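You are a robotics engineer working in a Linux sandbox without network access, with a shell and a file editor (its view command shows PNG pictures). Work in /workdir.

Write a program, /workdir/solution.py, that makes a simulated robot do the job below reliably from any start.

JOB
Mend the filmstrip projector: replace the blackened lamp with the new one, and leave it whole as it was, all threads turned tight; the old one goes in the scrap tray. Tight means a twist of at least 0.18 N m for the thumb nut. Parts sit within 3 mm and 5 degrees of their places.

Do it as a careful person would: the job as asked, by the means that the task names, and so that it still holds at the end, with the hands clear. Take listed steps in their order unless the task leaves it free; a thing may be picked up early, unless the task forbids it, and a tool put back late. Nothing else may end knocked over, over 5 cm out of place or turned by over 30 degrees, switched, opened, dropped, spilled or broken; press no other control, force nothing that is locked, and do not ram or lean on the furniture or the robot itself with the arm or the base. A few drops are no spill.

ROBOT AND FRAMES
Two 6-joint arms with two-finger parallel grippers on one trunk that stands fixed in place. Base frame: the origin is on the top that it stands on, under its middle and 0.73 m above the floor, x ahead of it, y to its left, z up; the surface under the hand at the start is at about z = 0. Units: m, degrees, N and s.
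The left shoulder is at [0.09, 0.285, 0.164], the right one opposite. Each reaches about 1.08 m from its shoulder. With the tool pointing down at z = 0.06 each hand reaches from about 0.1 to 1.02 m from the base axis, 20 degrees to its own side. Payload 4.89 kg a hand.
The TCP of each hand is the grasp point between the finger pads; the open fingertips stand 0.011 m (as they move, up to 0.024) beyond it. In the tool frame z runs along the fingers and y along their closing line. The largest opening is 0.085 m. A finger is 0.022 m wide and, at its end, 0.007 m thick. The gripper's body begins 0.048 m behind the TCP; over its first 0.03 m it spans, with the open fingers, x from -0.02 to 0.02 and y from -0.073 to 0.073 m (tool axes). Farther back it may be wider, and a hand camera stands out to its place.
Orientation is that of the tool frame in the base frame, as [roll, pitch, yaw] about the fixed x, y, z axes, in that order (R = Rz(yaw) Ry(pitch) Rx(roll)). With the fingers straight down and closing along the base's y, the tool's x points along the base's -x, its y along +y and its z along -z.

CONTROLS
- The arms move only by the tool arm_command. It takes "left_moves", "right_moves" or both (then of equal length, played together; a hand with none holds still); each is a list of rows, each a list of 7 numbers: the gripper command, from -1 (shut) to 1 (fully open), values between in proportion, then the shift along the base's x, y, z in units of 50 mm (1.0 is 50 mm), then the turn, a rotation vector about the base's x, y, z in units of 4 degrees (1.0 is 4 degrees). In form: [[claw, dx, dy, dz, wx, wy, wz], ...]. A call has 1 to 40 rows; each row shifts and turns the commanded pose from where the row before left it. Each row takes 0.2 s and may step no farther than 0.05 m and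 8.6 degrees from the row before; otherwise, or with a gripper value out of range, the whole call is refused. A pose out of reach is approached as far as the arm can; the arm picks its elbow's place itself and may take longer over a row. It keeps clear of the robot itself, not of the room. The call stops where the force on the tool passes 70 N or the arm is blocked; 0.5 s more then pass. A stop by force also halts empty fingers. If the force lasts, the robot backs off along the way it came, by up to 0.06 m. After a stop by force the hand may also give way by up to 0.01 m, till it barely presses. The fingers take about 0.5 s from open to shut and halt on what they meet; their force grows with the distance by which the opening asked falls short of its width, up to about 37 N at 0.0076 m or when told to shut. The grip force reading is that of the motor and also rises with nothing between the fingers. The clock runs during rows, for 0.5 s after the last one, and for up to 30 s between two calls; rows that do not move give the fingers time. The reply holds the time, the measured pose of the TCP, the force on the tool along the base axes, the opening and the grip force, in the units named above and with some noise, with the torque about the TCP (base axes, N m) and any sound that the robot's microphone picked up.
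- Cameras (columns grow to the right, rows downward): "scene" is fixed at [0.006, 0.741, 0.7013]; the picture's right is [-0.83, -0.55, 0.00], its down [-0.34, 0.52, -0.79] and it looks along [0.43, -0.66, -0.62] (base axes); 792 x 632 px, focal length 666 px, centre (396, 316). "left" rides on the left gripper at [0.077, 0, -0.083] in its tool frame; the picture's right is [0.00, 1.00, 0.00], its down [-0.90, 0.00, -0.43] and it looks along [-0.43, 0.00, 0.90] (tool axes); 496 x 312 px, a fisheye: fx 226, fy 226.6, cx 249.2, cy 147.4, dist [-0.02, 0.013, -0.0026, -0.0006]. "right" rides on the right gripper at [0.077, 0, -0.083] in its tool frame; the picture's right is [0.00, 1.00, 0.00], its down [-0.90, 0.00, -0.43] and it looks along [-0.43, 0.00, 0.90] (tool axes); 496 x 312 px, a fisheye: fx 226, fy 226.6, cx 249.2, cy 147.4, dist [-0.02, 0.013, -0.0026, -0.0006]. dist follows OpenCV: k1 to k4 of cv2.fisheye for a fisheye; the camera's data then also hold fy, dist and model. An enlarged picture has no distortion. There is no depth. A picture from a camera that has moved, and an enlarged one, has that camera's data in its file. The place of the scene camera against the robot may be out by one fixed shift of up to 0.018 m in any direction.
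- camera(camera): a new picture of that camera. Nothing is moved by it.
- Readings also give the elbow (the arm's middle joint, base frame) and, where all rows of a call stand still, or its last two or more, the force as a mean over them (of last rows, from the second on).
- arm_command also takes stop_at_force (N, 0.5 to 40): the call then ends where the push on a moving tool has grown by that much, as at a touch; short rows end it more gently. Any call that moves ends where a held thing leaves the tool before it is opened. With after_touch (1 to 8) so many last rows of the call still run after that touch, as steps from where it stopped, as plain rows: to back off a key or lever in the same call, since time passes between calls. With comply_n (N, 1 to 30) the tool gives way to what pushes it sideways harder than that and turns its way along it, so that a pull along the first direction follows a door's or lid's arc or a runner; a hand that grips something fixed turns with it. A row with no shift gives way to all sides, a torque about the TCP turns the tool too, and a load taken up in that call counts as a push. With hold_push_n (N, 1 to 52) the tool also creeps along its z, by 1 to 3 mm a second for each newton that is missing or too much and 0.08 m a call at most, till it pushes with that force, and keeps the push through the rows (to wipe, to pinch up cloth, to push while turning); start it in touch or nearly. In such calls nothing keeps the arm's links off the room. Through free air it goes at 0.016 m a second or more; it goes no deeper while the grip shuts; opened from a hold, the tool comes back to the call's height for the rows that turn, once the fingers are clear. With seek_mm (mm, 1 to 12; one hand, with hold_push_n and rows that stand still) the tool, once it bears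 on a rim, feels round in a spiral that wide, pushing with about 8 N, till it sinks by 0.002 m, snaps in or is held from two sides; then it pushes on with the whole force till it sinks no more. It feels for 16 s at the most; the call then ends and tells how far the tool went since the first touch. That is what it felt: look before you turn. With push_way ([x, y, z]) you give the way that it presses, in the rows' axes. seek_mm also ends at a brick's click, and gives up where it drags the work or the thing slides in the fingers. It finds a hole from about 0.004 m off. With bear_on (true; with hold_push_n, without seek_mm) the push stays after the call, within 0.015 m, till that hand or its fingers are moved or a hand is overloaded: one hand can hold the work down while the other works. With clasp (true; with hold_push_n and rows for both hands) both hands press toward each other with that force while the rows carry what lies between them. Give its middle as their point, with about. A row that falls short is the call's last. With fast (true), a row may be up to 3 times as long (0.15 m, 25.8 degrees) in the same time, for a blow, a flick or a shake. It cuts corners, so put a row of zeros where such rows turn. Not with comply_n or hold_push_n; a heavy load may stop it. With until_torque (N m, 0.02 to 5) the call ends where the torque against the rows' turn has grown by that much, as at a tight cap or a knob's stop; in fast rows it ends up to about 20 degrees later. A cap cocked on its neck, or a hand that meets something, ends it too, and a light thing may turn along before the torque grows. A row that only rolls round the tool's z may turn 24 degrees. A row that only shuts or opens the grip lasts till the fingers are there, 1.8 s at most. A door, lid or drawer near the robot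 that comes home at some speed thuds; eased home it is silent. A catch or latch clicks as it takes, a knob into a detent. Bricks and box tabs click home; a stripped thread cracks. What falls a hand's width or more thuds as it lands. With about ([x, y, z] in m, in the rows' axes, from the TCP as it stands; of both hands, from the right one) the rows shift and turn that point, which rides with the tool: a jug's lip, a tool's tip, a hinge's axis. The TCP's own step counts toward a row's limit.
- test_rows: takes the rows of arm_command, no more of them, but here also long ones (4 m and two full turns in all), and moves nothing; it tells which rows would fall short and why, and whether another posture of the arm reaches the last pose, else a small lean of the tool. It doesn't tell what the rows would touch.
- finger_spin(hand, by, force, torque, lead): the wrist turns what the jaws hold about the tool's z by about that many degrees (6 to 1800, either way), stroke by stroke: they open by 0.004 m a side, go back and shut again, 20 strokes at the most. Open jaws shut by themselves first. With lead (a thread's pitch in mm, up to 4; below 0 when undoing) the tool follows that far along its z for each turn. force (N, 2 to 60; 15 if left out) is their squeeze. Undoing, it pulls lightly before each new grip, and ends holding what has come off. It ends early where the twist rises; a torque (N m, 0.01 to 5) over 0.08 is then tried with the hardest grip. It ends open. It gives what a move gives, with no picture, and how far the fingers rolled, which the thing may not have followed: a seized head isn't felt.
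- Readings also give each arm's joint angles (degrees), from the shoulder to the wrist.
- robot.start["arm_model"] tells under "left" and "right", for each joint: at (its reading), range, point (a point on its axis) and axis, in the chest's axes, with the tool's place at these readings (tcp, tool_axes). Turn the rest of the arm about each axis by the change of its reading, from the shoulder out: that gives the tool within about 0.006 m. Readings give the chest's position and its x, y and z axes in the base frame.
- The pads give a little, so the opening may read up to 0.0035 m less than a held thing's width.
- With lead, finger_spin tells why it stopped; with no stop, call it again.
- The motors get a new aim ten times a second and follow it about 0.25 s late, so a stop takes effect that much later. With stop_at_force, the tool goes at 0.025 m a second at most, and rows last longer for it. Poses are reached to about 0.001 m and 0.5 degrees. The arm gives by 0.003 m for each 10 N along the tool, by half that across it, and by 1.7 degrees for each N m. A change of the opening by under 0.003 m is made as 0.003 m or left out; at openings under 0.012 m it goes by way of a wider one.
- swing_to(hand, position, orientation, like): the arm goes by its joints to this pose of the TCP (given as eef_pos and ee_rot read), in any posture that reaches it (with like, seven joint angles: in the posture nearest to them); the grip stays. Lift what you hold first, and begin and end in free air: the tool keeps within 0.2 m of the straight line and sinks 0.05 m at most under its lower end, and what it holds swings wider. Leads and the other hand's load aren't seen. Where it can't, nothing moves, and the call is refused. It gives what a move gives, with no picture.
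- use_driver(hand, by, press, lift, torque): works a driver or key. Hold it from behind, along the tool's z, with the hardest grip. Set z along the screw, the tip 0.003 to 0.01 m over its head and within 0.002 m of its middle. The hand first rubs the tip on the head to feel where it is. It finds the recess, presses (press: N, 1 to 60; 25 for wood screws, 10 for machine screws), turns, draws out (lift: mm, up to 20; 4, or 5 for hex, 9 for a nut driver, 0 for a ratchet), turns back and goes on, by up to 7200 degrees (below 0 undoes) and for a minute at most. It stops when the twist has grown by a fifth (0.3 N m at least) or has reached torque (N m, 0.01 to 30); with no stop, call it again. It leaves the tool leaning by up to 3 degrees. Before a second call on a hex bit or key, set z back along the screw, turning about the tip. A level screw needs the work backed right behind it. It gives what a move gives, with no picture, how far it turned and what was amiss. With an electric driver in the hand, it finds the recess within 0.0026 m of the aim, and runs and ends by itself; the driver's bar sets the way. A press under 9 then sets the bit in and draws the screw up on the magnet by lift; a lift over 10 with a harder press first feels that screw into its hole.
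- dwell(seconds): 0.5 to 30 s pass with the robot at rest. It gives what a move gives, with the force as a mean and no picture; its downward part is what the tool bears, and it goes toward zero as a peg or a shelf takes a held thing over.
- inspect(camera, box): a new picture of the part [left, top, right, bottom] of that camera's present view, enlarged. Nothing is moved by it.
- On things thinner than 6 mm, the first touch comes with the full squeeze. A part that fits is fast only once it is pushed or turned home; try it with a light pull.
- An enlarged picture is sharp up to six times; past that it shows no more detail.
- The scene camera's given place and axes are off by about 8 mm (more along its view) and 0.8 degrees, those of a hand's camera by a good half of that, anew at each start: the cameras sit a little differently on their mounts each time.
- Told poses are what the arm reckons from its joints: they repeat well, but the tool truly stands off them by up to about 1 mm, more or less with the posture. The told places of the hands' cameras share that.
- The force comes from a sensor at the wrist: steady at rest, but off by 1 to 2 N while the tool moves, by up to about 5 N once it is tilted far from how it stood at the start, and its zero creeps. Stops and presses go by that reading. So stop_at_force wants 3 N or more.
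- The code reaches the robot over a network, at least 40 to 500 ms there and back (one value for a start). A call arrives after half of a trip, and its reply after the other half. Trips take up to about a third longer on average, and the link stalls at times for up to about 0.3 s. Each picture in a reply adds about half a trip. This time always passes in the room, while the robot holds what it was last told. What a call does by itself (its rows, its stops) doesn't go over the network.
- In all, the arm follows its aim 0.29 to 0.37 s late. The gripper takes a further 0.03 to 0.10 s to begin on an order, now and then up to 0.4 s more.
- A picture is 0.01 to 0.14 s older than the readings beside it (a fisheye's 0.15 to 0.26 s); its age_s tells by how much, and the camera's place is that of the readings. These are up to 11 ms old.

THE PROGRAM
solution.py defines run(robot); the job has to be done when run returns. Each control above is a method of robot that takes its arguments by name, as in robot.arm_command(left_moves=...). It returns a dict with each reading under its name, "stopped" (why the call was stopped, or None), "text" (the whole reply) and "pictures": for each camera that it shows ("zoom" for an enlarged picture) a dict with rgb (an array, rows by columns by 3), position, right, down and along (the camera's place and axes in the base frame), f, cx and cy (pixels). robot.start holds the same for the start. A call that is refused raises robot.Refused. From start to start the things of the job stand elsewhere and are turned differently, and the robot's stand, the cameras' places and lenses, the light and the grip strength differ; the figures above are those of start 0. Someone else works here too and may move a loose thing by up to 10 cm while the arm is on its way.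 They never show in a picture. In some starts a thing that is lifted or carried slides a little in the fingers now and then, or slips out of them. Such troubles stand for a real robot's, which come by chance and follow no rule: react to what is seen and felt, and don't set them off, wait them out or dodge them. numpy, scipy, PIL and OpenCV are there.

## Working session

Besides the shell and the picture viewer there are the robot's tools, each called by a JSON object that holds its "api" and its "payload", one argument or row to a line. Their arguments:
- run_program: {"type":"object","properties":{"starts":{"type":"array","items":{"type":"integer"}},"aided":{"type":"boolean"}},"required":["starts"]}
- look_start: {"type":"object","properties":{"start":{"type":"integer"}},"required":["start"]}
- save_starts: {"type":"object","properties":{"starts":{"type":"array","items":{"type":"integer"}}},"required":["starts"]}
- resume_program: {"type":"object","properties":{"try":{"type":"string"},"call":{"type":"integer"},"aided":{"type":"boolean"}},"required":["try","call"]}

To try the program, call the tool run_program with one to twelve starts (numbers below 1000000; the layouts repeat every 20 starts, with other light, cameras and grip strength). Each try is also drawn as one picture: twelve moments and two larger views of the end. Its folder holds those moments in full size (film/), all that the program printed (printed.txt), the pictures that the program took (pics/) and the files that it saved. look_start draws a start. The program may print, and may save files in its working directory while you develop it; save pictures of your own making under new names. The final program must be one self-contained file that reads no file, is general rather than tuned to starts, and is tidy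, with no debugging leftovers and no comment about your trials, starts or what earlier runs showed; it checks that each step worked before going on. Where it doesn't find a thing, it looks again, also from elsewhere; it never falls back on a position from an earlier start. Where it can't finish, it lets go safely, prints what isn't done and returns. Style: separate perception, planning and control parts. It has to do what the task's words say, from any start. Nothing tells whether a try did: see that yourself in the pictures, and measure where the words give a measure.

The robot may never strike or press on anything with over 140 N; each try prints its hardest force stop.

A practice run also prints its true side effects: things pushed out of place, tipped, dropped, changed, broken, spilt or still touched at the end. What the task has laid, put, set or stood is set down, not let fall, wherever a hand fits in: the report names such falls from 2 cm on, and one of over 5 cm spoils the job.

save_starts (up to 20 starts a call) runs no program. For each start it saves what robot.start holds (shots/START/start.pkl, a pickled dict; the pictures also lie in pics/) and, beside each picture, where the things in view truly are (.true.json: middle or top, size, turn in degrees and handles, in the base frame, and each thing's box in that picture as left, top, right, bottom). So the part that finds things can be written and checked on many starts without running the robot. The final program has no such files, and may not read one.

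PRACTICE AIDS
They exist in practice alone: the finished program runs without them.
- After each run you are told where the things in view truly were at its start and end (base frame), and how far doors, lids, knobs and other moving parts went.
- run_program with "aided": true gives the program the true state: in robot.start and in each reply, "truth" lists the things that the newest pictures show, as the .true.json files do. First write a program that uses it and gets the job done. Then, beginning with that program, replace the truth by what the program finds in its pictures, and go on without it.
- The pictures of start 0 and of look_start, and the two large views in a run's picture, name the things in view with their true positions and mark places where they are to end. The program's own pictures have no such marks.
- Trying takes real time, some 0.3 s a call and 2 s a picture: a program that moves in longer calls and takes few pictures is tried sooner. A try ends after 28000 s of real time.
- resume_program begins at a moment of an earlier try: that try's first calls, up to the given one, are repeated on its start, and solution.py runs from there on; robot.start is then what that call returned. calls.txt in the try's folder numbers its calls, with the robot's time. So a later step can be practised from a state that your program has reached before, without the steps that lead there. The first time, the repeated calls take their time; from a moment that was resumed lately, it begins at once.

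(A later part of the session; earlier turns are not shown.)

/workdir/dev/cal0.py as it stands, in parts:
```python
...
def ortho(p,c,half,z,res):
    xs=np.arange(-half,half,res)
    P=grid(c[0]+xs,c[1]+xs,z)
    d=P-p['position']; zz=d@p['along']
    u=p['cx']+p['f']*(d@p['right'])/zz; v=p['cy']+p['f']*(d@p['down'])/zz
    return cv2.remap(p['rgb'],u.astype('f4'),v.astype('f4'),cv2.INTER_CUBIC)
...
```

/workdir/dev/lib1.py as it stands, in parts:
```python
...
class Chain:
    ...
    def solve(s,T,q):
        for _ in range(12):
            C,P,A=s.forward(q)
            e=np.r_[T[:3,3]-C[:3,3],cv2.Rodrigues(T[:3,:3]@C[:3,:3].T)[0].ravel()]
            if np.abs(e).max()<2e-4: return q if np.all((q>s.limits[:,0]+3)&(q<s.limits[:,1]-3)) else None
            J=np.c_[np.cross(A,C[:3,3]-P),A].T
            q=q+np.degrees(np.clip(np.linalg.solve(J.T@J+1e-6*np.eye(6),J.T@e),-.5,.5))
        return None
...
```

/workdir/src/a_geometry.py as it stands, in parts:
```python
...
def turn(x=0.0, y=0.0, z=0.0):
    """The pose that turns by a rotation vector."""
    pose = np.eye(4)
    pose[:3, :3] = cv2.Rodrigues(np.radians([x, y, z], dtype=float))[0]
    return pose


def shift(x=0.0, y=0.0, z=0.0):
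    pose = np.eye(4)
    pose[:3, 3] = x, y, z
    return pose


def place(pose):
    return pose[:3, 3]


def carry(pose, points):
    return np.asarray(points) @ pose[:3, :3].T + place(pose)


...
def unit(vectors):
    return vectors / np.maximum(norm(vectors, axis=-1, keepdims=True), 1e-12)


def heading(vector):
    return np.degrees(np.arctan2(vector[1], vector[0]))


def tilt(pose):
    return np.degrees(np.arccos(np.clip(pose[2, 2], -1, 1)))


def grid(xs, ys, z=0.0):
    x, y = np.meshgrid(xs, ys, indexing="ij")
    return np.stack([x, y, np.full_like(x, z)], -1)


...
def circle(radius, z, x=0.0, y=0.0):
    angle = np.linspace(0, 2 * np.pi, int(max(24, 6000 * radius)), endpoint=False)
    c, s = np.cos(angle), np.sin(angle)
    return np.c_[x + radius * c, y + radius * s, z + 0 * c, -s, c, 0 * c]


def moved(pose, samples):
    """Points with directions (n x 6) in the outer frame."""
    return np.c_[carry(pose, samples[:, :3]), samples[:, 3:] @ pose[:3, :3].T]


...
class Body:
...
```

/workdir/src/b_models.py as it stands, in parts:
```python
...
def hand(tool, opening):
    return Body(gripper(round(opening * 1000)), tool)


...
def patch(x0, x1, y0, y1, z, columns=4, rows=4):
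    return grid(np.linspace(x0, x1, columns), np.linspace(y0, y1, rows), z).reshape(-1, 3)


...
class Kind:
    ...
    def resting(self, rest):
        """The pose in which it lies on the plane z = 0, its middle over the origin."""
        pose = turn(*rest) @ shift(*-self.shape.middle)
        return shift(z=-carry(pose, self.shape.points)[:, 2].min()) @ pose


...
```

```bash
cd /workdir && cat > src/c_perception.py <<'EOF'
# ==================================================================================================
# Perception
# ==================================================================================================

CONTRAST = np.array([[0.58, 0.58, 0.58], [2.1, -2.1, 0], [1.2, 1.2, -2.4]], np.float32)
MAP_CELL = 0.004
MAP = grid(np.arange(0.04, 0.70, MAP_CELL), np.arange(-0.56, 0.60, MAP_CELL))


def camera_pose(picture):
    pose = shift(*picture["position"])
    axes = np.array([picture["right"], picture["down"], picture["along"]]).T
    pose[:3, :3] = Rotation.from_matrix(axes).as_matrix()
    return pose


def project(lens, camera, points):
    local = carry(inv(camera), points)
    flat = local[..., :2] / np.maximum(local[..., 2:], 1e-4)
    if "dist" in lens:
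        angle = np.arctan(norm(flat, axis=-1, keepdims=True))
        flat = unit(flat) * angle * np.polyval([*lens["dist"][::-1], 1], angle ** 2)
    return flat * (lens["f"], lens.get("fy", lens["f"])) + (lens["cx"], lens["cy"])


def nudge(values):
    """The pose for a shift in millimetres and a rotation vector."""
    return shift(*np.asarray(values[:3]) / 1000) @ turn(*values[3:6])


def sample(image, pixels, outside=0.0):
    flat = pixels.reshape(-1, pixels.shape[-2], 2).astype(np.float32)
    found = cv2.remap(image, flat, None, cv2.INTER_LINEAR, borderMode=cv2.BORDER_CONSTANT, borderValue=outside)
    return found.reshape(pixels.shape[:-1] + image.shape[2:])


class View:
    """A picture, the pose of its camera, and the bodies that may stand in the way."""

    def __init__(self, picture, correction, table_colour=None, blockers=()):
        self.lens = picture
        self.camera = camera_pose(picture) @ correction
        self.eye = place(self.camera)
        self.blockers = list(blockers)
        rgb = cv2.GaussianBlur(picture["rgb"].astype(np.float32), (0, 0), 1.0)
        self.size = np.array(rgb.shape[1::-1])
        contrast = rgb @ CONTRAST.T
        self.dx = cv2.Sobel(contrast, cv2.CV_32F, 1, 0) / 8
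        self.dy = cv2.Sobel(contrast, cv2.CV_32F, 0, 1) / 8
        self.grain = 1.0 + 1.5 * np.median(np.sqrt((self.dx ** 2 + self.dy ** 2).sum(-1)))
        red, green, blue = np.moveaxis(np.log(rgb + 6), -1, 0)
        self.colour = np.stack([red - green, blue - green, (red + green + blue) / 3], -1)
        if table_colour is None:
            seen = sample(self.colour, self.project(MAP[5:100, 65:250]), (np.nan,) * 3)
            table_colour = np.nanmedian(seen, axis=(0, 1))
        self.table_colour = table_colour

    def project(self, points):
        return project(self.lens, self.camera, points)

    def pixel_size(self, point):
        return norm(point - self.eye) / self.lens["f"]

    def mask(self, bodies, margin=2):
        """The pixels that the bodies cover."""
        mask = np.zeros(self.size[::-1], np.uint8)
        for body in bodies:
            for solid in body.shape.solids:
                points = carry(body.pose, solid.points)
                points = points[(points - self.eye) @ self.camera[:3, 2] > 0.02]
                if len(points) > 2:
                    cv2.fillConvexPoly(mask, cv2.convexHull(self.project(points).astype(np.int32)), 1)
        return cv2.dilate(mask, np.ones((2 * margin + 1,) * 2, np.uint8)) > 0

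    def tint(self, name):
        mask = TINTS[name.removeprefix("not ")](*np.moveaxis(self.colour - self.table_colour, -1, 0))
        return (mask != name.startswith("not ")).astype(np.float32)

    def shows(self, points, bodies=()):
        """Which points lie in the picture with none of the bodies or blockers before them."""
        pixels = self.project(points)
        seen = np.all((pixels > 5) & (pixels < self.size - 6), -1)
        ways = unit(self.eye - points)
        for body in (*bodies, *self.blockers):
            reach = np.maximum(np.sum((body.middle - points) * ways, -1, keepdims=True), 0)
            rays = np.flatnonzero(seen & (norm(points + reach * ways - body.middle, axis=-1) < body.shape.radius))
            gone = np.full(len(rays), 0.0006)
            while len(rays):
                gap = body.distance(points[rays] + gone[:, None] * ways[rays])
                seen[rays[gap < -0.0002]] = False
                gone += np.maximum(gap, 0.0003 + 0.15 * np.minimum(gone, 0.015))
                going = seen[rays] & (gone < np.minimum(reach[rays, 0] + body.shape.radius, 0.3))
                rays, gone = rays[going], gone[going]
        return seen

    def outline(self, body, spacing=4):
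        """The body's visible edge points in its own frame, and the edges' normals in the picture."""
        local = body.shape.outline(carry(inv(body.pose), self.eye))
        world = moved(body.pose, local)
        pixels = self.project(world[:, :3])
        along = unit(self.project(world[:, :3] + 1e-4 * world[:, 3:]) - pixels)
        seen = np.flatnonzero(self.shows(world[:, :3], [body]))
        _, first = np.unique(pixels[seen] // spacing, axis=0, return_index=True)
        keep = seen[first]
        return local[keep, :3], along[keep, ::-1] * (1, -1)

    def edges_at(self, pixels, normals):
        """The contrast along the normals, and how clearly it is an edge that runs that way (0 to 1)."""
        dx, dy = sample(self.dx, pixels), sample(self.dy, pixels)
        nx, ny = normals[..., :1], normals[..., 1:]
        across, along = norm(dx * nx + dy * ny, axis=-1), norm(dy * nx - dx * ny, axis=-1)
        return across, np.maximum(across ** 2 - 3 * along ** 2, 0) / (across ** 2 + self.grain ** 2)

    def edge_offsets(self, pixels, normals, reach):
        """How far the nearest clear edge lies along each normal, and how clear it is."""
        steps = np.arange(-reach - 1, reach + 1.1, 0.5)
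        contrast, clarity = self.edges_at(pixels[:, None] + steps[:, None] * normals[:, None], normals[:, None])
        before, here, after = contrast[:, :-2], contrast[:, 1:-1], contrast[:, 2:]
        clarity = clarity[:, 1:-1] * ((here >= before) & (here > after))
        best = np.arange(len(pixels)), np.argmax(clarity * here ** 0.3 * np.exp(-(steps[1:-1] / reach) ** 2), 1)
        bend = np.minimum(before - 2 * here + after, -1e-6)[best]
        return steps[1:-1][best[1]] + np.clip(0.25 * (before - after)[best] / bend, -0.3, 0.3), clarity[best]


class Colours:
    """How well a thing of one kind would account for the colours in a view (0 to 1)."""

    def __init__(self, view, kind, ignored=()):
        self.view, self.kind = view, kind
        self.hidden = view.mask(ignored)
        self.maps = [cv2.GaussianBlur(np.where(self.hidden, np.float32(0.5), view.tint(tint)), (0, 0), 1.0)
                     for tint, _ in kind.patches]

    def score(self, pose, shifts=np.zeros((1, 3))):
        shares = [sample(image, self.view.project(carry(pose, points) + shifts[:, None]), 0.5).mean(-1)
                  for image, (_, points) in zip(self.maps, self.kind.patches)]
        return np.prod(shares, 0) ** (1 / len(shares))

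    def search(self, resting, centre, radius, count=3):
        """The best poses on the level of `centre` and within `radius` of it."""
        size = self.kind.shape.radius
        step = max(size / 10, 0.003)
        span = np.arange(-radius, radius, step)
        spots = grid(span, span).reshape(-1, 3)
        spots = spots[norm(spots, axis=1) < radius] + centre
        anchor = carry(resting, self.kind.patches[0][1]).mean(0)
        wanted = cv2.dilate(np.float32(self.maps[0] > 0.7), np.ones((5, 5)))
        reach = round(norm(anchor[:2]) / self.view.pixel_size(centre))
        wanted = cv2.dilate(wanted, np.ones((2 * reach + 1,) * 2))
        spots = spots[sample(wanted, self.view.project(spots + (0, 0, anchor[2]))[:, None])[:, 0] > 0.5]
        period = self.kind.period if tilt(resting) in (0, 180) else 360
        yaws = np.arange(0, max(period, 1), 10.0)
        scores = np.array([self.score(turn(z=yaw) @ resting, spots) for yaw in yaws] if len(spots) else [[0]])
        poses = []
        while len(poses) < count and scores.max() > 0.55:
            yaw, spot = np.unravel_index(scores.argmax(), scores.shape)
            poses.append(self.polish(shift(*spots[spot]) @ turn(z=yaws[yaw]) @ resting, step, period > 0))
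            scores[:, norm(spots - spots[spot], axis=1) < size] = 0
        return poses

    def polish(self, pose, step, turnable):
        for scale in (1, 0.5, 0.25):
            shifts = patch(-1, 1, -1, 1, 0, 5, 5) * step * scale
            pivot = shift(*carry(pose, self.kind.shape.middle))
            poses = [pivot @ turn(z=yaw * scale * turnable) @ inv(pivot) @ pose for yaw in (0, -3, 3, -6, 6)]
            scores = np.array([self.score(trial, shifts) - 0.1 * norm(shifts, axis=1) for trial in poses])
            best = np.unravel_index(scores.argmax(), scores.shape)
            pose = shift(*shifts[best[1]]) @ poses[best[0]]
        return pose


def slide(view, body, radius, axes):
    """The body's pose, shifted in the x-y plane of `axes` to where its outline meets most edges."""
    points, normals = view.outline(body, spacing=7)
    if len(points) < 8:
        return body.pose
    step = 2 * view.pixel_size(body.middle)
    span = step * np.arange(-(radius // step), radius // step + 1)
    shifts = grid(span, span).reshape(-1, 3) @ axes[:3, :3].T
    _, clarity = view.edges_at(view.project(carry(body.pose, points) + shifts[:, None]), normals)
    return shift(*shifts[np.argmax(clarity.mean(1) - 2 * norm(shifts, axis=1))]) @ body.pose


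def fit_edges(views, body, spread, axes, reaches=(7, 4, 2.5, 2)):
    """The pose at which the body's outline lies on the edges in the views, and their support (0 to 1).

    `spread` tells how far it may lie from the given pose, in millimetres and degrees along `axes`.
    """
    pivot = shift(*body.middle - place(axes)) @ axes
    stiffness = np.asarray(spread, float) ** -2
    values = np.zeros(6)

    def pose_at(trial):
        return pivot @ nudge(trial) @ inv(pivot) @ body.pose

    def pixels_at(trial):
        pose = pose_at(trial)
        return [view.project(carry(pose, points)) for view, (points, _) in zip(views, outlines)]

    for index, reach in enumerate(reaches):
        if index % 2 == 0:
            outlines = [view.outline(Body(body.shape, pose_at(values))) for view in views]
            if min(len(points) for points, _ in outlines) < 15:
                return body.pose, 0.0
            normals = np.vstack([normal for _, normal in outlines])
        for _ in range(2):
            pixels = pixels_at(values)
            offsets, clarity = np.hstack([view.edge_offsets(spots, normal, reach)
                                          for view, spots, (_, normal) in zip(views, pixels, outlines)])
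            slopes = np.stack([np.sum((np.vstack(pixels_at(values + 0.01 * way)) - np.vstack(pixels)) * normals, 1)
                               for way in np.eye(6)], 1) / 0.01
            change = np.zeros(6)
            for width in np.array([1, 0.6, 0.4, 0.3, 0.3]) * reach:
                weights = 0.25 * clarity / (1 + ((offsets - slopes @ change) / width) ** 2) ** 2
                change = np.linalg.solve(slopes.T @ (weights[:, None] * slopes) + np.diag(stiffness),
                                         slopes.T @ (weights * offsets) - stiffness * values)
            values = values + change
    return pose_at(values), float(np.mean(clarity * np.exp(-((offsets - slopes @ change) / 1.5) ** 2)))


def solve_mount(views, poses):
    """The camera's error on its mount and the hood's pose, from the hood's pose as each view has it."""
    corners = patch(-0.05, 0.05, -0.028, 0.028, 0.104, 3, 3)
    level = shift(*place(poses[0])[:2], SEATS["hood"].pose[2, 3]) @ turn(z=heading(poses[0][:3, 0]))

    def hood(values):
        return level @ nudge([*values[6:9], 0, 0, values[9]])

    def misses(values):
        pixels = [(project(view.lens, view.camera @ nudge(values), carry(hood(values), corners))
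                   - view.project(carry(pose, corners))).ravel() for view, pose in zip(views, poses)]
        return np.r_[np.concatenate(pixels), values[:3] / 3, values[3:6] / 0.3, values[8] / 0.4]

    result = least_squares(misses, np.zeros(10))
    return nudge(result.x), hood(result.x), float(np.sqrt(np.mean(result.fun ** 2)))


class Table:
    """Which part of the table is bare, and what lies on it besides the things of the job."""

    def __init__(self):
        self.bare = np.zeros(MAP.shape[:2], bool)
        self.covered = np.zeros(MAP.shape[:2], bool)
        self.room = np.zeros(MAP.shape[:2])
        self.heaps = np.ones(MAP.shape[:2])

    def update(self, view, known):
        pixels = view.project(MAP)
        steep = unit(view.eye - MAP)[..., 2] > 0.6
        seen = steep & (sample(np.float32(view.mask(known, margin=4)), pixels, 1.0) == 0)
        bare = sample(view.tint("table"), pixels) > 0.5
        self.bare[seen], self.covered[seen] = bare[seen], ~bare[seen]
        self.room = ndimage.distance_transform_edt(ndimage.binary_closing(self.bare)) * MAP_CELL
        heaps = ndimage.binary_opening(self.covered, np.ones((5, 5)))
        self.heaps = (ndimage.distance_transform_edt(~heaps) - ndimage.distance_transform_edt(heaps)) * MAP_CELL

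    def distance(self, points):
        """How far points are from the unknown things, which are taken for steep heaps."""
        cells = ((points - MAP[0, 0]) / MAP_CELL)[:, :2].T
        aside = ndimage.map_coordinates(self.heaps, cells, order=1, mode="nearest")
        return np.maximum(0.55 * points[:, 2] + 0.83 * aside, points[:, 2] - 0.09)


EOF
cat > dev/pl.py <<'EOF'
import sys,pickle,glob,time,os,numpy as np,cv2
np.set_printoptions(precision=4,suppress=True,linewidth=200)
for f in sorted(glob.glob('/workdir/src/*.py')): exec(compile(open(f).read(),f,'exec'))
I4=np.eye(4)
def toolpose(l,h='left'):
    T=shift(*l[h+'_eef_pos']); T[:3,:3]=Rotation.from_euler('xyz',l[h+'_ee_rot'],degrees=True).as_matrix(); return T
def load(f,corr=np.eye(4),extra=(),tc=None):
    p,l=pickle.load(open(f,'rb'))
    v=View(p,corr,tc,[hand(toolpose(l),l['left_grip_width']),*extra]); v.raw=p['rgb']; v.l=l; v.tool=toolpose(l); v.pic=p
    return v
def draw(v,bodies,scale=2,im=None,col=(0,255,0)):
    if im is None: im=cv2.resize(v.lens['rgb'][:,:,::-1],None,fx=scale,fy=scale,interpolation=cv2.INTER_CUBIC)
    for b in bodies:
        P,n=v.outline(b)
        for u in v.project(carry(b.pose,P)): cv2.circle(im,tuple(int(round(((a+0.5)*scale-0.5)*16)) for a in u),14,col,-1,cv2.LINE_AA,4)
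    return im
def tile(ims,cols,out='/workdir/pics/a.png',W=None):
    if W: ims=[cv2.resize(i,(W,int(W*i.shape[0]/i.shape[1])),interpolation=cv2.INTER_AREA) for i in ims]
    H=max(i.shape[0] for i in ims); Wd=max(i.shape[1] for i in ims)
    ims=[cv2.copyMakeBorder(i,0,H-i.shape[0],0,Wd-i.shape[1],cv2.BORDER_CONSTANT) for i in ims]
    while len(ims)%cols: ims.append(np.zeros_like(ims[0]))
    cv2.imwrite(out,np.vstack([np.hstack(ims[i:i+cols]) for i in range(0,len(ims),cols)]))
def brief(T,sh=None):
    p=place(T) if sh is None else carry(T,sh.middle)
    return '(%.1f %.1f %.1f) yaw %.1f tilt %.1f'%(*(p*1000),heading(T[:3,0] if tilt(T)<45 else T[:3,2]),tilt(T))
EOF
cat > dev/t_over.py <<'EOF'
exec(open('/workdir/dev/pl.py').read())
corr=pickle.load(open('/workdir/dev/corr.pkl','rb'))
ims=[]
for s in range(10):
    v=load(f'runs/009_start{s}/005_over.pkl',corr[s])
    tr={k['name']:k for k in v.l['truth'] if 'centre' in k}
    known=list(v.blockers); print('start',s)
    for name,tn in (('projector','filmstrip projector'),('leaflet','projector leaflet'),('tray','scrap tray'),('holder','lamp holder'),('new lamp','new lamp')):
        k=KINDS[name]; t=time.time()
        c=Colours(v,k,known[:1] if name!='new lamp' else known[:3]); res=[]
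        for rest in k.rests[:2]:
            for P in c.search(k.resting(rest),np.array([0.38,0,0]),0.4):
                Q,sup=fit_edges([v],Body(k.shape,P),(10,10,0.3 if name!='new lamp' else 5,.1,.1,10),I4,(3,2))
                res.append((c.score(Q)[0],sup,c.score(P)[0],Q))
        res.sort(key=lambda r:-r[0]*r[1])
        print('  %-9s'%name,brief(res[0][3],k.shape) if res else None,'| true',tr[tn]['centre'],tr[tn]['yaw'],[tuple(float('%.2f'%a) for a in r[:3]) for r in res[:3]],'%.1fs'%(time.time()-t))
        if res: known.append(Body(k.shape,res[0][3]))
    im=draw(v,known[1:],1.3)
    ims.append(im)
    if s in(0,7):
        T=Table(); T.update(v,known+[Body(HOOD.shape,known[1].pose@SEATS['hood'].pose)])
        ims.append(cv2.resize(np.uint8(np.stack([T.bare*255,np.clip(T.room*3000,0,255),(T.heaps<0)*255],-1)),(640,364)))
tile(ims,3)
EOF
python3 dev/t_over.py
```

```text
start 0
  projector (329.2 66.3 75.0) yaw -0.3 tilt 0.0 | true [0.33, 0.065, 0.075] -90.0 [(0.87, 0.28, 0.89), (0.73, 0.07, 0.76), (0.75, 0.02, 0.75)] 0.4s
  leaflet   (527.2 169.1 132.6) yaw -4.3 tilt 26.8 | true [0.556, 0.167, 0.133] -94.0 [(0.9, 0.7, 0.91), (0.65, 0.08, 0.66), (0.61, 0.0, 0.61)] 0.1s
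  tray      (417.2 -150.4 10.0) yaw 62.2 tilt 0.0 | true [0.42, -0.152, 0.011] -117.0 [(0.9, 0.68, 0.91)] 0.0s
  holder    (267.4 -159.4 11.0) yaw 7.2 tilt 0.0 | true [0.268, -0.16, 0.011] -83.0 [(0.94, 0.64, 0.95)] 0.0sTraceback (most recent call last):
  File "/workdir/dev/t_over.py", line 12, in <module>
    for P in c.search(k.resting(rest),np.array([0.38,0,0]),0.4):
             ~~~~~~~~^^^^^^^^^^^^^^^^^^^^^^^^^^^^^^^^^^^^^^^^^^
  File "/workdir/src/c_perception.py", line 150, in search
    spots = spots[sample(wanted, self.view.project(spots + (0, 0, anchor[2]))[:, None])[:, 0] > 0.5]
                  ~~~~~~^^^^^^^^^^^^^^^^^^^^^^^^^^^^^^^^^^^^^^^^^^^^^^^^^^^^^^^^^^^^^^^
  File "/workdir/src/c_perception.py", line 33, in sample
    found = cv2.remap(image, flat, None, cv2.INTER_LINEAR, borderMode=cv2.BORDER_CONSTANT, borderValue=outside)
cv2.error: OpenCV(4.12.0) /io/opencv/modules/imgproc/src/imgwarp.cpp:1713: error: (-215:Assertion failed) dst.cols < SHRT_MAX && dst.rows < SHRT_MAX && src.cols < SHRT_MAX && src.rows < SHRT_MAX in function 'remap'
```

View /workdir/pics/a.png

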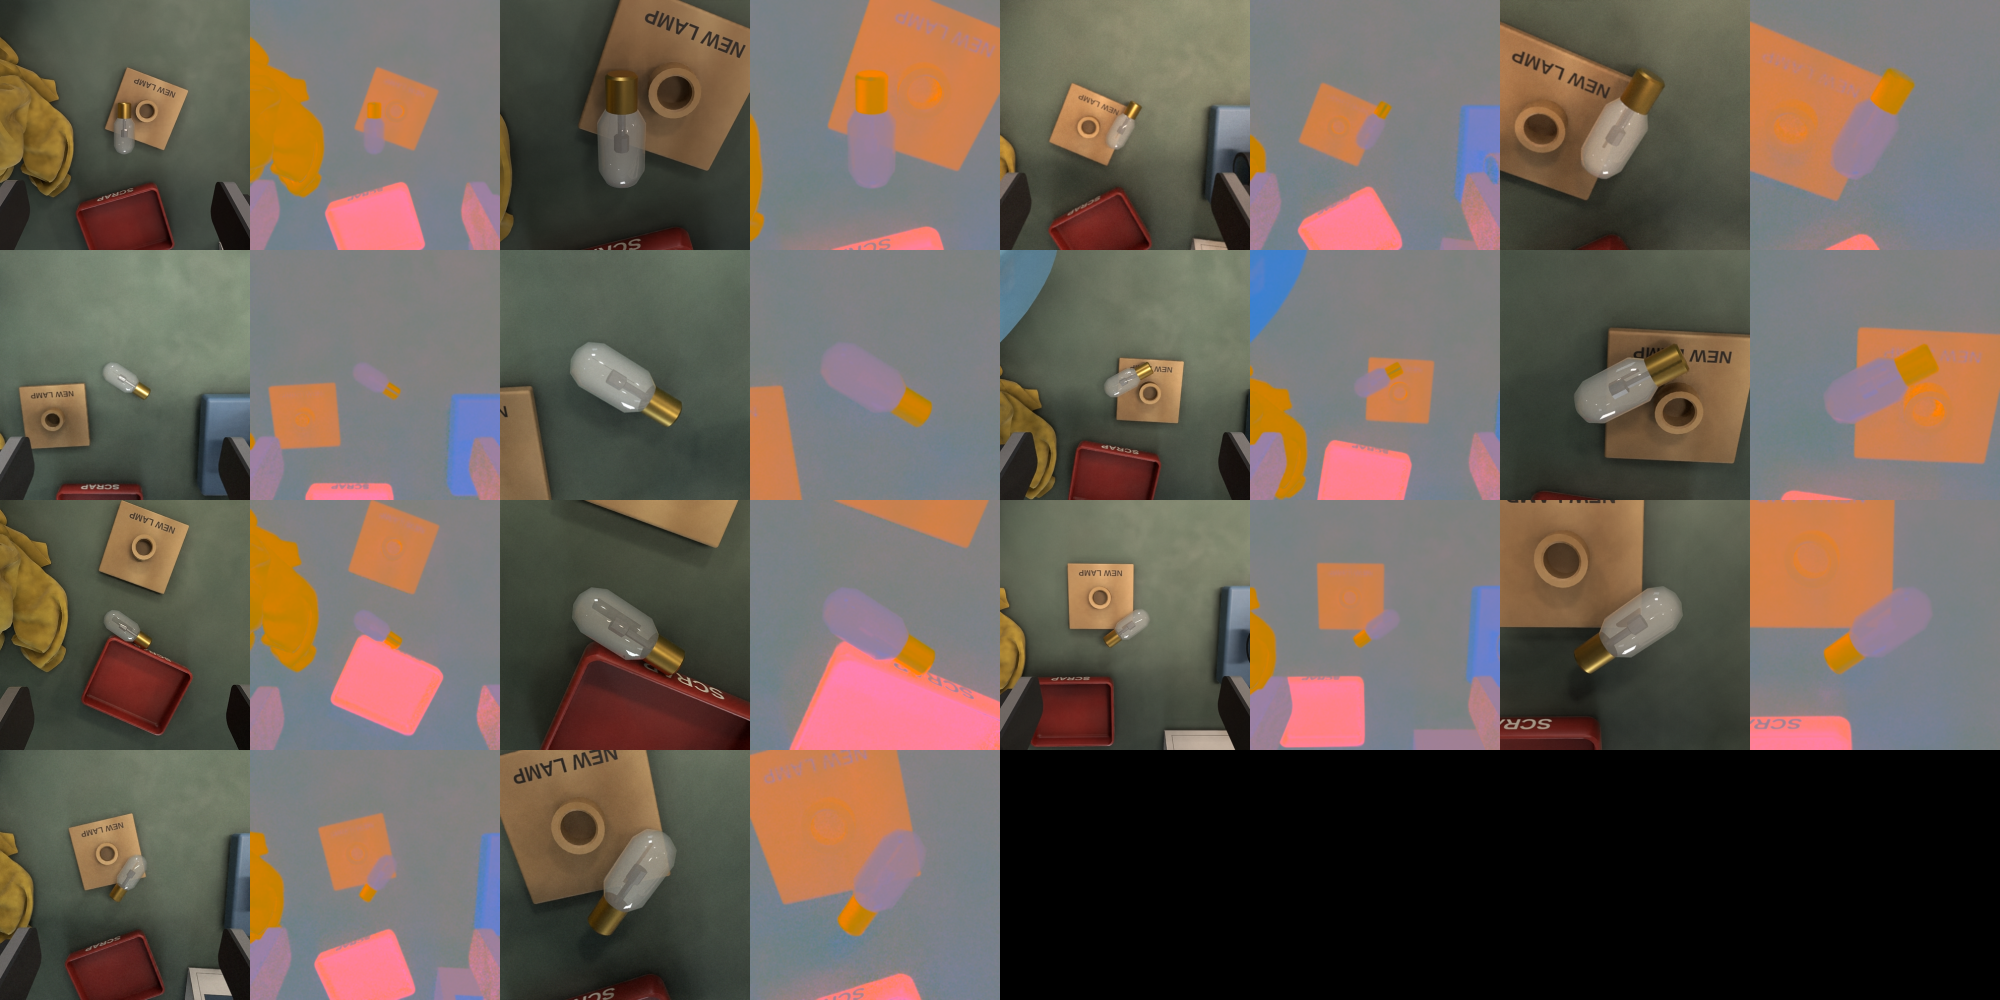

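```bash
cd /workdir && python3 - <<'EOF'
p='/workdir/src/c_perception.py'
s=open(p).read()
a=s.index('def sample('); b=s.index('class View:')
s=s[:a]+'''def sample(image, pixels, outside=0.0):
    count = pixels.size // 2
    rows = np.resize(pixels.astype(np.float32), (count // 512 + 1, 512, 2))
    found = cv2.remap(image, rows, None, cv2.INTER_LINEAR, borderMode=cv2.BORDER_CONSTANT, borderValue=outside)
    return found.reshape(-1, *image.shape[2:])[:count].reshape(pixels.shape[:-1] + image.shape[2:])


'''+s[b:]
s=s.replace("self.view.project(spots + (0, 0, anchor[2]))[:, None])[:, 0] > 0.5]","self.view.project(spots + (0, 0, anchor[2]))) > 0.5]")
open(p,'w').write(s)
EOF
python3 dev/t_over.py
```

```text
start 0
  projector (329.2 66.3 75.0) yaw -0.3 tilt 0.0 | true [0.33, 0.065, 0.075] -90.0 [(0.87, 0.28, 0.89), (0.73, 0.07, 0.76), (0.75, 0.02, 0.75)] 0.4s
  leaflet   (527.2 169.1 132.6) yaw -4.3 tilt 26.8 | true [0.556, 0.167, 0.133] -94.0 [(0.9, 0.7, 0.91), (0.65, 0.08, 0.66), (0.61, 0.0, 0.61)] 0.1s
  tray      (417.2 -150.4 10.0) yaw 62.2 tilt 0.0 | true [0.42, -0.152, 0.011] -117.0 [(0.9, 0.68, 0.91)] 0.0s
  holder    (267.4 -159.4 11.0) yaw 7.2 tilt 0.0 | true [0.268, -0.16, 0.011] -83.0 [(0.94, 0.64, 0.95)] 0.0s
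  new lamp  (183.2 -198.5 12.1) yaw -107.8 tilt 90.0 | true [0.183, -0.203, 0.013] 166.0 [(0.63, 0.36, 0.65), (0.57, 0.26, 0.58), (0.59, 0.22, 0.59)] 0.2s
start 1
  projector (328.7 63.9 75.0) yaw 0.3 tilt 0.0 | true [0.33, 0.065, 0.075] -90.0 [(0.86, 0.35, 0.9), (0.74, 0.07, 0.74), (0.75, 0.02, 0.75)] 0.4s
  leaflet   (542.1 70.6 132.5) yaw 4.6 tilt 26.8 | true [0.567, 0.131, 0.133] -86.0 [(0.7, 0.42, 0.8), (0.72, 0.3, 0.73), (0.6, 0.05, 0.62)] 0.1s
  tray      (455.1 -210.5 10.0) yaw 108.4 tilt 0.0 | true [0.458, -0.215, 0.011] -72.0 [(0.79, 0.5, 0.85)] 0.0s
  holder    (303.5 -195.2 11.0) yaw 70.6 tilt 0.0 | true [0.304, -0.192, 0.011] -110.0 [(0.85, 0.55, 0.87)] 0.0s
  new lamp  (325.1 -224.2 12.3) yaw -4.2 tilt 90.0 | true [0.325, -0.218, 0.023] 70.0 [(0.92, 0.44, 0.95), (0.7, 0.23, 0.7), (0.7, 0.19, 0.7)] 0.4s
start 2
  projector (556.2 58.0 75.0) yaw -90.0 tilt 0.0 | true [0.33, 0.065, 0.075] -90.0 [(0.62, 0.13, 0.66), (0.83, 0.08, 0.84), (0.75, 0.02, 0.75)] 0.4s
  leaflet   (528.9 116.6 132.6) yaw -1.9 tilt 26.8 | true [0.576, 0.149, 0.133] -98.0 [(0.78, 0.14, 0.81), (0.58, 0.12, 0.58), (0.58, 0.09, 0.61)] 0.1s
  tray      (436.4 -171.9 10.0) yaw 118.7 tilt 0.0 | true [0.44, -0.173, 0.011] -61.0 [(0.82, 0.59, 0.85)] 0.0s
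  holder    (292.7 -186.8 11.0) yaw 66.4 tilt 0.0 | true [0.294, -0.185, 0.011] -113.0 [(0.87, 0.57, 0.87)] 0.0s
  new lamp  (290.4 -148.1 12.2) yaw -28.7 tilt 90.0 | true [0.292, -0.143, 0.023] 153.0 [(0.83, 0.35, 0.83), (0.64, 0.32, 0.67), (0.6, 0.0, 0.6)] 0.5s
start 3
  projector (328.6 65.5 75.0) yaw -0.1 tilt 0.0 | true [0.33, 0.065, 0.075] -90.0 [(0.84, 0.33, 0.87), (0.72, 0.06, 0.73), (0.75, 0.02, 0.75)] 0.4s
  leaflet   (538.9 134.7 132.5) yaw 7.9 tilt 26.8 | true [0.568, 0.138, 0.133] -82.0 [(0.94, 0.63, 0.96), (0.66, 0.25, 0.69), (0.6, 0.03, 0.64)] 0.1s
  tray      (432.7 -160.2 10.0) yaw 89.5 tilt 0.0 | true [0.435, -0.162, 0.011] -91.0 [(0.85, 0.61, 0.88)] 0.0s
  holder    (295.3 -216.4 11.0) yaw 3.3 tilt 0.0 | true [0.296, -0.216, 0.011] -87.0 [(0.95, 0.6, 0.95)] 0.0s
  new lamp  (249.8 -125.6 12.1) yaw -123.5 tilt 90.0 | true [0.25, -0.127, 0.013] -33.0 [(0.76, 0.31, 0.8), (0.6, 0.09, 0.61), (0.6, 0.08, 0.62)] 0.2s
start 4
  projector (358.4 73.6 75.0) yaw 43.0 tilt 0.0 | true [0.33, 0.065, 0.075] -90.0 [(0.83, 0.09, 0.85), (0.75, 0.04, 0.75), (0.68, 0.04, 0.69)] 0.4s
  leaflet   (569.4 93.1 132.6) yaw -1.2 tilt 26.8 | true [0.598, 0.039, 0.133] -91.0 [(0.66, 0.31, 0.73), (0.64, 0.13, 0.66), (0.6, 0.08, 0.63)] 0.1s
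  tray      (413.2 -199.2 10.0) yaw 90.7 tilt 0.0 | true [0.418, -0.198, 0.011] -89.0 [(0.87, 0.55, 0.9)] 0.0s
  holder    (299.4 -203.0 11.0) yaw 20.4 tilt 0.0 | true [0.302, -0.198, 0.011] -69.0 [(0.95, 0.64, 0.95)] 0.0s
  new lamp  (324.6 3.1 31.0) yaw 0.0 tilt 0.0 | true [0.236, -0.184, 0.015] -132.0 [(0.67, 0.48, 0.69), (0.69, 0.33, 0.7), (0.75, 0.27, 0.77)] 0.5s
start 5
  projector (326.6 62.4 75.0) yaw -0.2 tilt 0.0 | true [0.33, 0.065, 0.075] -90.0 [(0.88, 0.33, 0.9), (0.74, 0.06, 0.74), (0.75, 0.03, 0.75)] 0.4s
  leaflet   (527.7 130.7 132.5) yaw -6.5 tilt 26.8 | true [0.559, 0.129, 0.133] -97.0 [(0.92, 0.64, 0.93), (0.74, 0.08, 0.74), (0.61, 0.0, 0.61)] 0.1s
  tray      (389.1 -207.0 10.0) yaw 79.4 tilt 0.0 | true [0.392, -0.207, 0.011] -101.0 [(0.96, 0.7, 0.97)] 0.0s
  holder    (267.6 -167.1 11.0) yaw -2.7 tilt 0.0 | true [0.27, -0.161, 0.011] -93.0 [(0.88, 0.61, 0.9)] 0.0s
  new lamp  (248.6 -195.7 12.3) yaw -61.6 tilt 90.0 | true [0.252, -0.188, 0.023] 113.0 [(0.9, 0.55, 0.91), (0.59, 0.12, 0.6)] 0.2s
start 6
  projector (326.2 57.6 75.0) yaw 0.2 tilt 0.0 | true [0.33, 0.065, 0.075] -90.0 [(0.84, 0.23, 0.86), (0.72, 0.07, 0.73), (0.75, 0.06, 0.75)] 0.4s
  leaflet   (529.0 151.0 132.6) yaw 5.6 tilt 26.8 | true [0.561, 0.155, 0.133] -85.0 [(0.97, 0.62, 0.97), (0.64, 0.04, 0.65), (0.61, 0.0, 0.61)] 0.1s
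  tray      (434.0 -163.3 10.0) yaw 103.4 tilt 0.0 | true [0.439, -0.163, 0.011] -77.0 [(0.85, 0.59, 0.88)] 0.0s
  holder    (283.7 -210.0 11.0) yaw 79.5 tilt 0.0 | true [0.286, -0.206, 0.011] -101.0 [(0.94, 0.6, 0.94)] 0.0s
  new lamp  (224.3 -225.7 12.3) yaw 153.3 tilt 90.0 | true [0.225, -0.22, 0.015] -124.0 [(0.68, 0.38, 0.69)] 0.2s
start 7
  projector (355.2 81.6 75.0) yaw 43.5 tilt 0.0 | true [0.33, 0.065, 0.075] -90.0 [(0.82, 0.09, 0.84), (0.67, 0.08, 0.69), (0.75, 0.03, 0.75)] 0.4s
  leaflet   (526.1 160.4 132.5) yaw -1.1 tilt 26.8 | true [0.555, 0.16, 0.133] -91.0 [(0.95, 0.65, 0.95), (0.7, 0.08, 0.71), (0.57, 0.08, 0.57)] 0.1s
  tray      (435.7 -201.0 10.0) yaw 67.8 tilt 0.0 | true [0.438, -0.202, 0.011] -115.0 [(0.87, 0.56, 0.88)] 0.0s
  holder    (276.0 -195.0 11.0) yaw 70.2 tilt 0.0 | true [0.277, -0.194, 0.011] -110.0 [(0.95, 0.67, 0.95)] 0.0s
  new lamp  (368.3 -213.5 12.1) yaw -123.7 tilt 90.0 | true [0.369, -0.212, 0.012] 145.0 [(0.87, 0.5, 0.87), (0.79, 0.45, 0.8), (0.68, 0.28, 0.68)] 0.3s
start 8
  projector (326.9 63.0 75.0) yaw 0.3 tilt 0.0 | true [0.33, 0.065, 0.075] -90.0 [(0.85, 0.33, 0.88), (0.66, 0.09, 0.71), (0.75, 0.02, 0.75)] 0.4s
  leaflet   (531.6 106.2 132.5) yaw -0.3 tilt 26.8 | true [0.563, 0.108, 0.133] -91.0 [(0.94, 0.6, 0.94), (0.68, 0.33, 0.68), (0.65, 0.07, 0.65)] 0.1s
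  tray      (427.0 -229.0 10.0) yaw 90.0 tilt 0.0 | true [0.431, -0.226, 0.011] -90.0 [(0.86, 0.48, 0.88)] 0.0s
  holder    (278.2 -188.2 11.0) yaw -0.4 tilt 0.0 | true [0.281, -0.184, 0.011] -91.0 [(0.86, 0.57, 0.87)] 0.0s
  new lamp  (315.0 -161.0 12.1) yaw 124.8 tilt 90.0 | true [0.317, -0.152, 0.022] -144.0 [(0.84, 0.51, 0.86)] 0.1s
start 9
  projector (330.4 66.0 75.0) yaw -0.5 tilt 0.0 | true [0.33, 0.065, 0.075] -90.0 [(0.87, 0.35, 0.9), (0.75, 0.07, 0.75), (0.75, 0.02, 0.75)] 0.4s
  leaflet   (529.6 127.9 132.6) yaw -3.4 tilt 26.8 | true [0.556, 0.127, 0.133] -93.0 [(0.92, 0.67, 0.94), (0.67, 0.11, 0.7), (0.65, 0.03, 0.66)] 0.1s
  tray      (450.8 -174.8 10.0) yaw 110.3 tilt 0.0 | true [0.453, -0.178, 0.011] -69.0 [(0.81, 0.55, 0.85)] 0.0s
  holder    (291.6 -186.9 11.0) yaw 12.4 tilt 0.0 | true [0.292, -0.186, 0.011] -77.0 [(0.86, 0.56, 0.87)] 0.0s
  new lamp  (320.5 -166.2 12.1) yaw 143.2 tilt 90.0 | true [0.321, -0.161, 0.023] -37.0 [(0.86, 0.52, 0.88), (0.6, 0.12, 0.62)] 0.2s
```

```bash
cd /workdir && cat > dev/t_tint.py <<'EOF'
exec(open('/workdir/dev/pl.py').read())
corr=pickle.load(open('/workdir/dev/corr.pkl','rb'))
ims=[]
pal={'table':(0,90,0),'blue':(255,80,0),'red':(0,0,255),'wood':(0,110,200),'clear':(255,255,255),'black':(120,0,120),'brass':(0,255,255)}
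def tints(v):
    im=np.zeros((*v.size[::-1],3),'u1')
    for k,c in pal.items(): im[v.tint(k)>0]=c
    return im
for s in (0,1,2,4,7,3):
    v=load(f'runs/009_start{s}/005_over.pkl',corr[s])
    ims.append(cv2.resize(tints(v),None,fx=1.3,fy=1.3,interpolation=cv2.INTER_NEAREST))
a=cv2.imread('/workdir/pics/a.png')
tile(ims,3,'/workdir/pics/b.png')
EOF
python3 dev/t_tint.py
```

```text
(no output)
```

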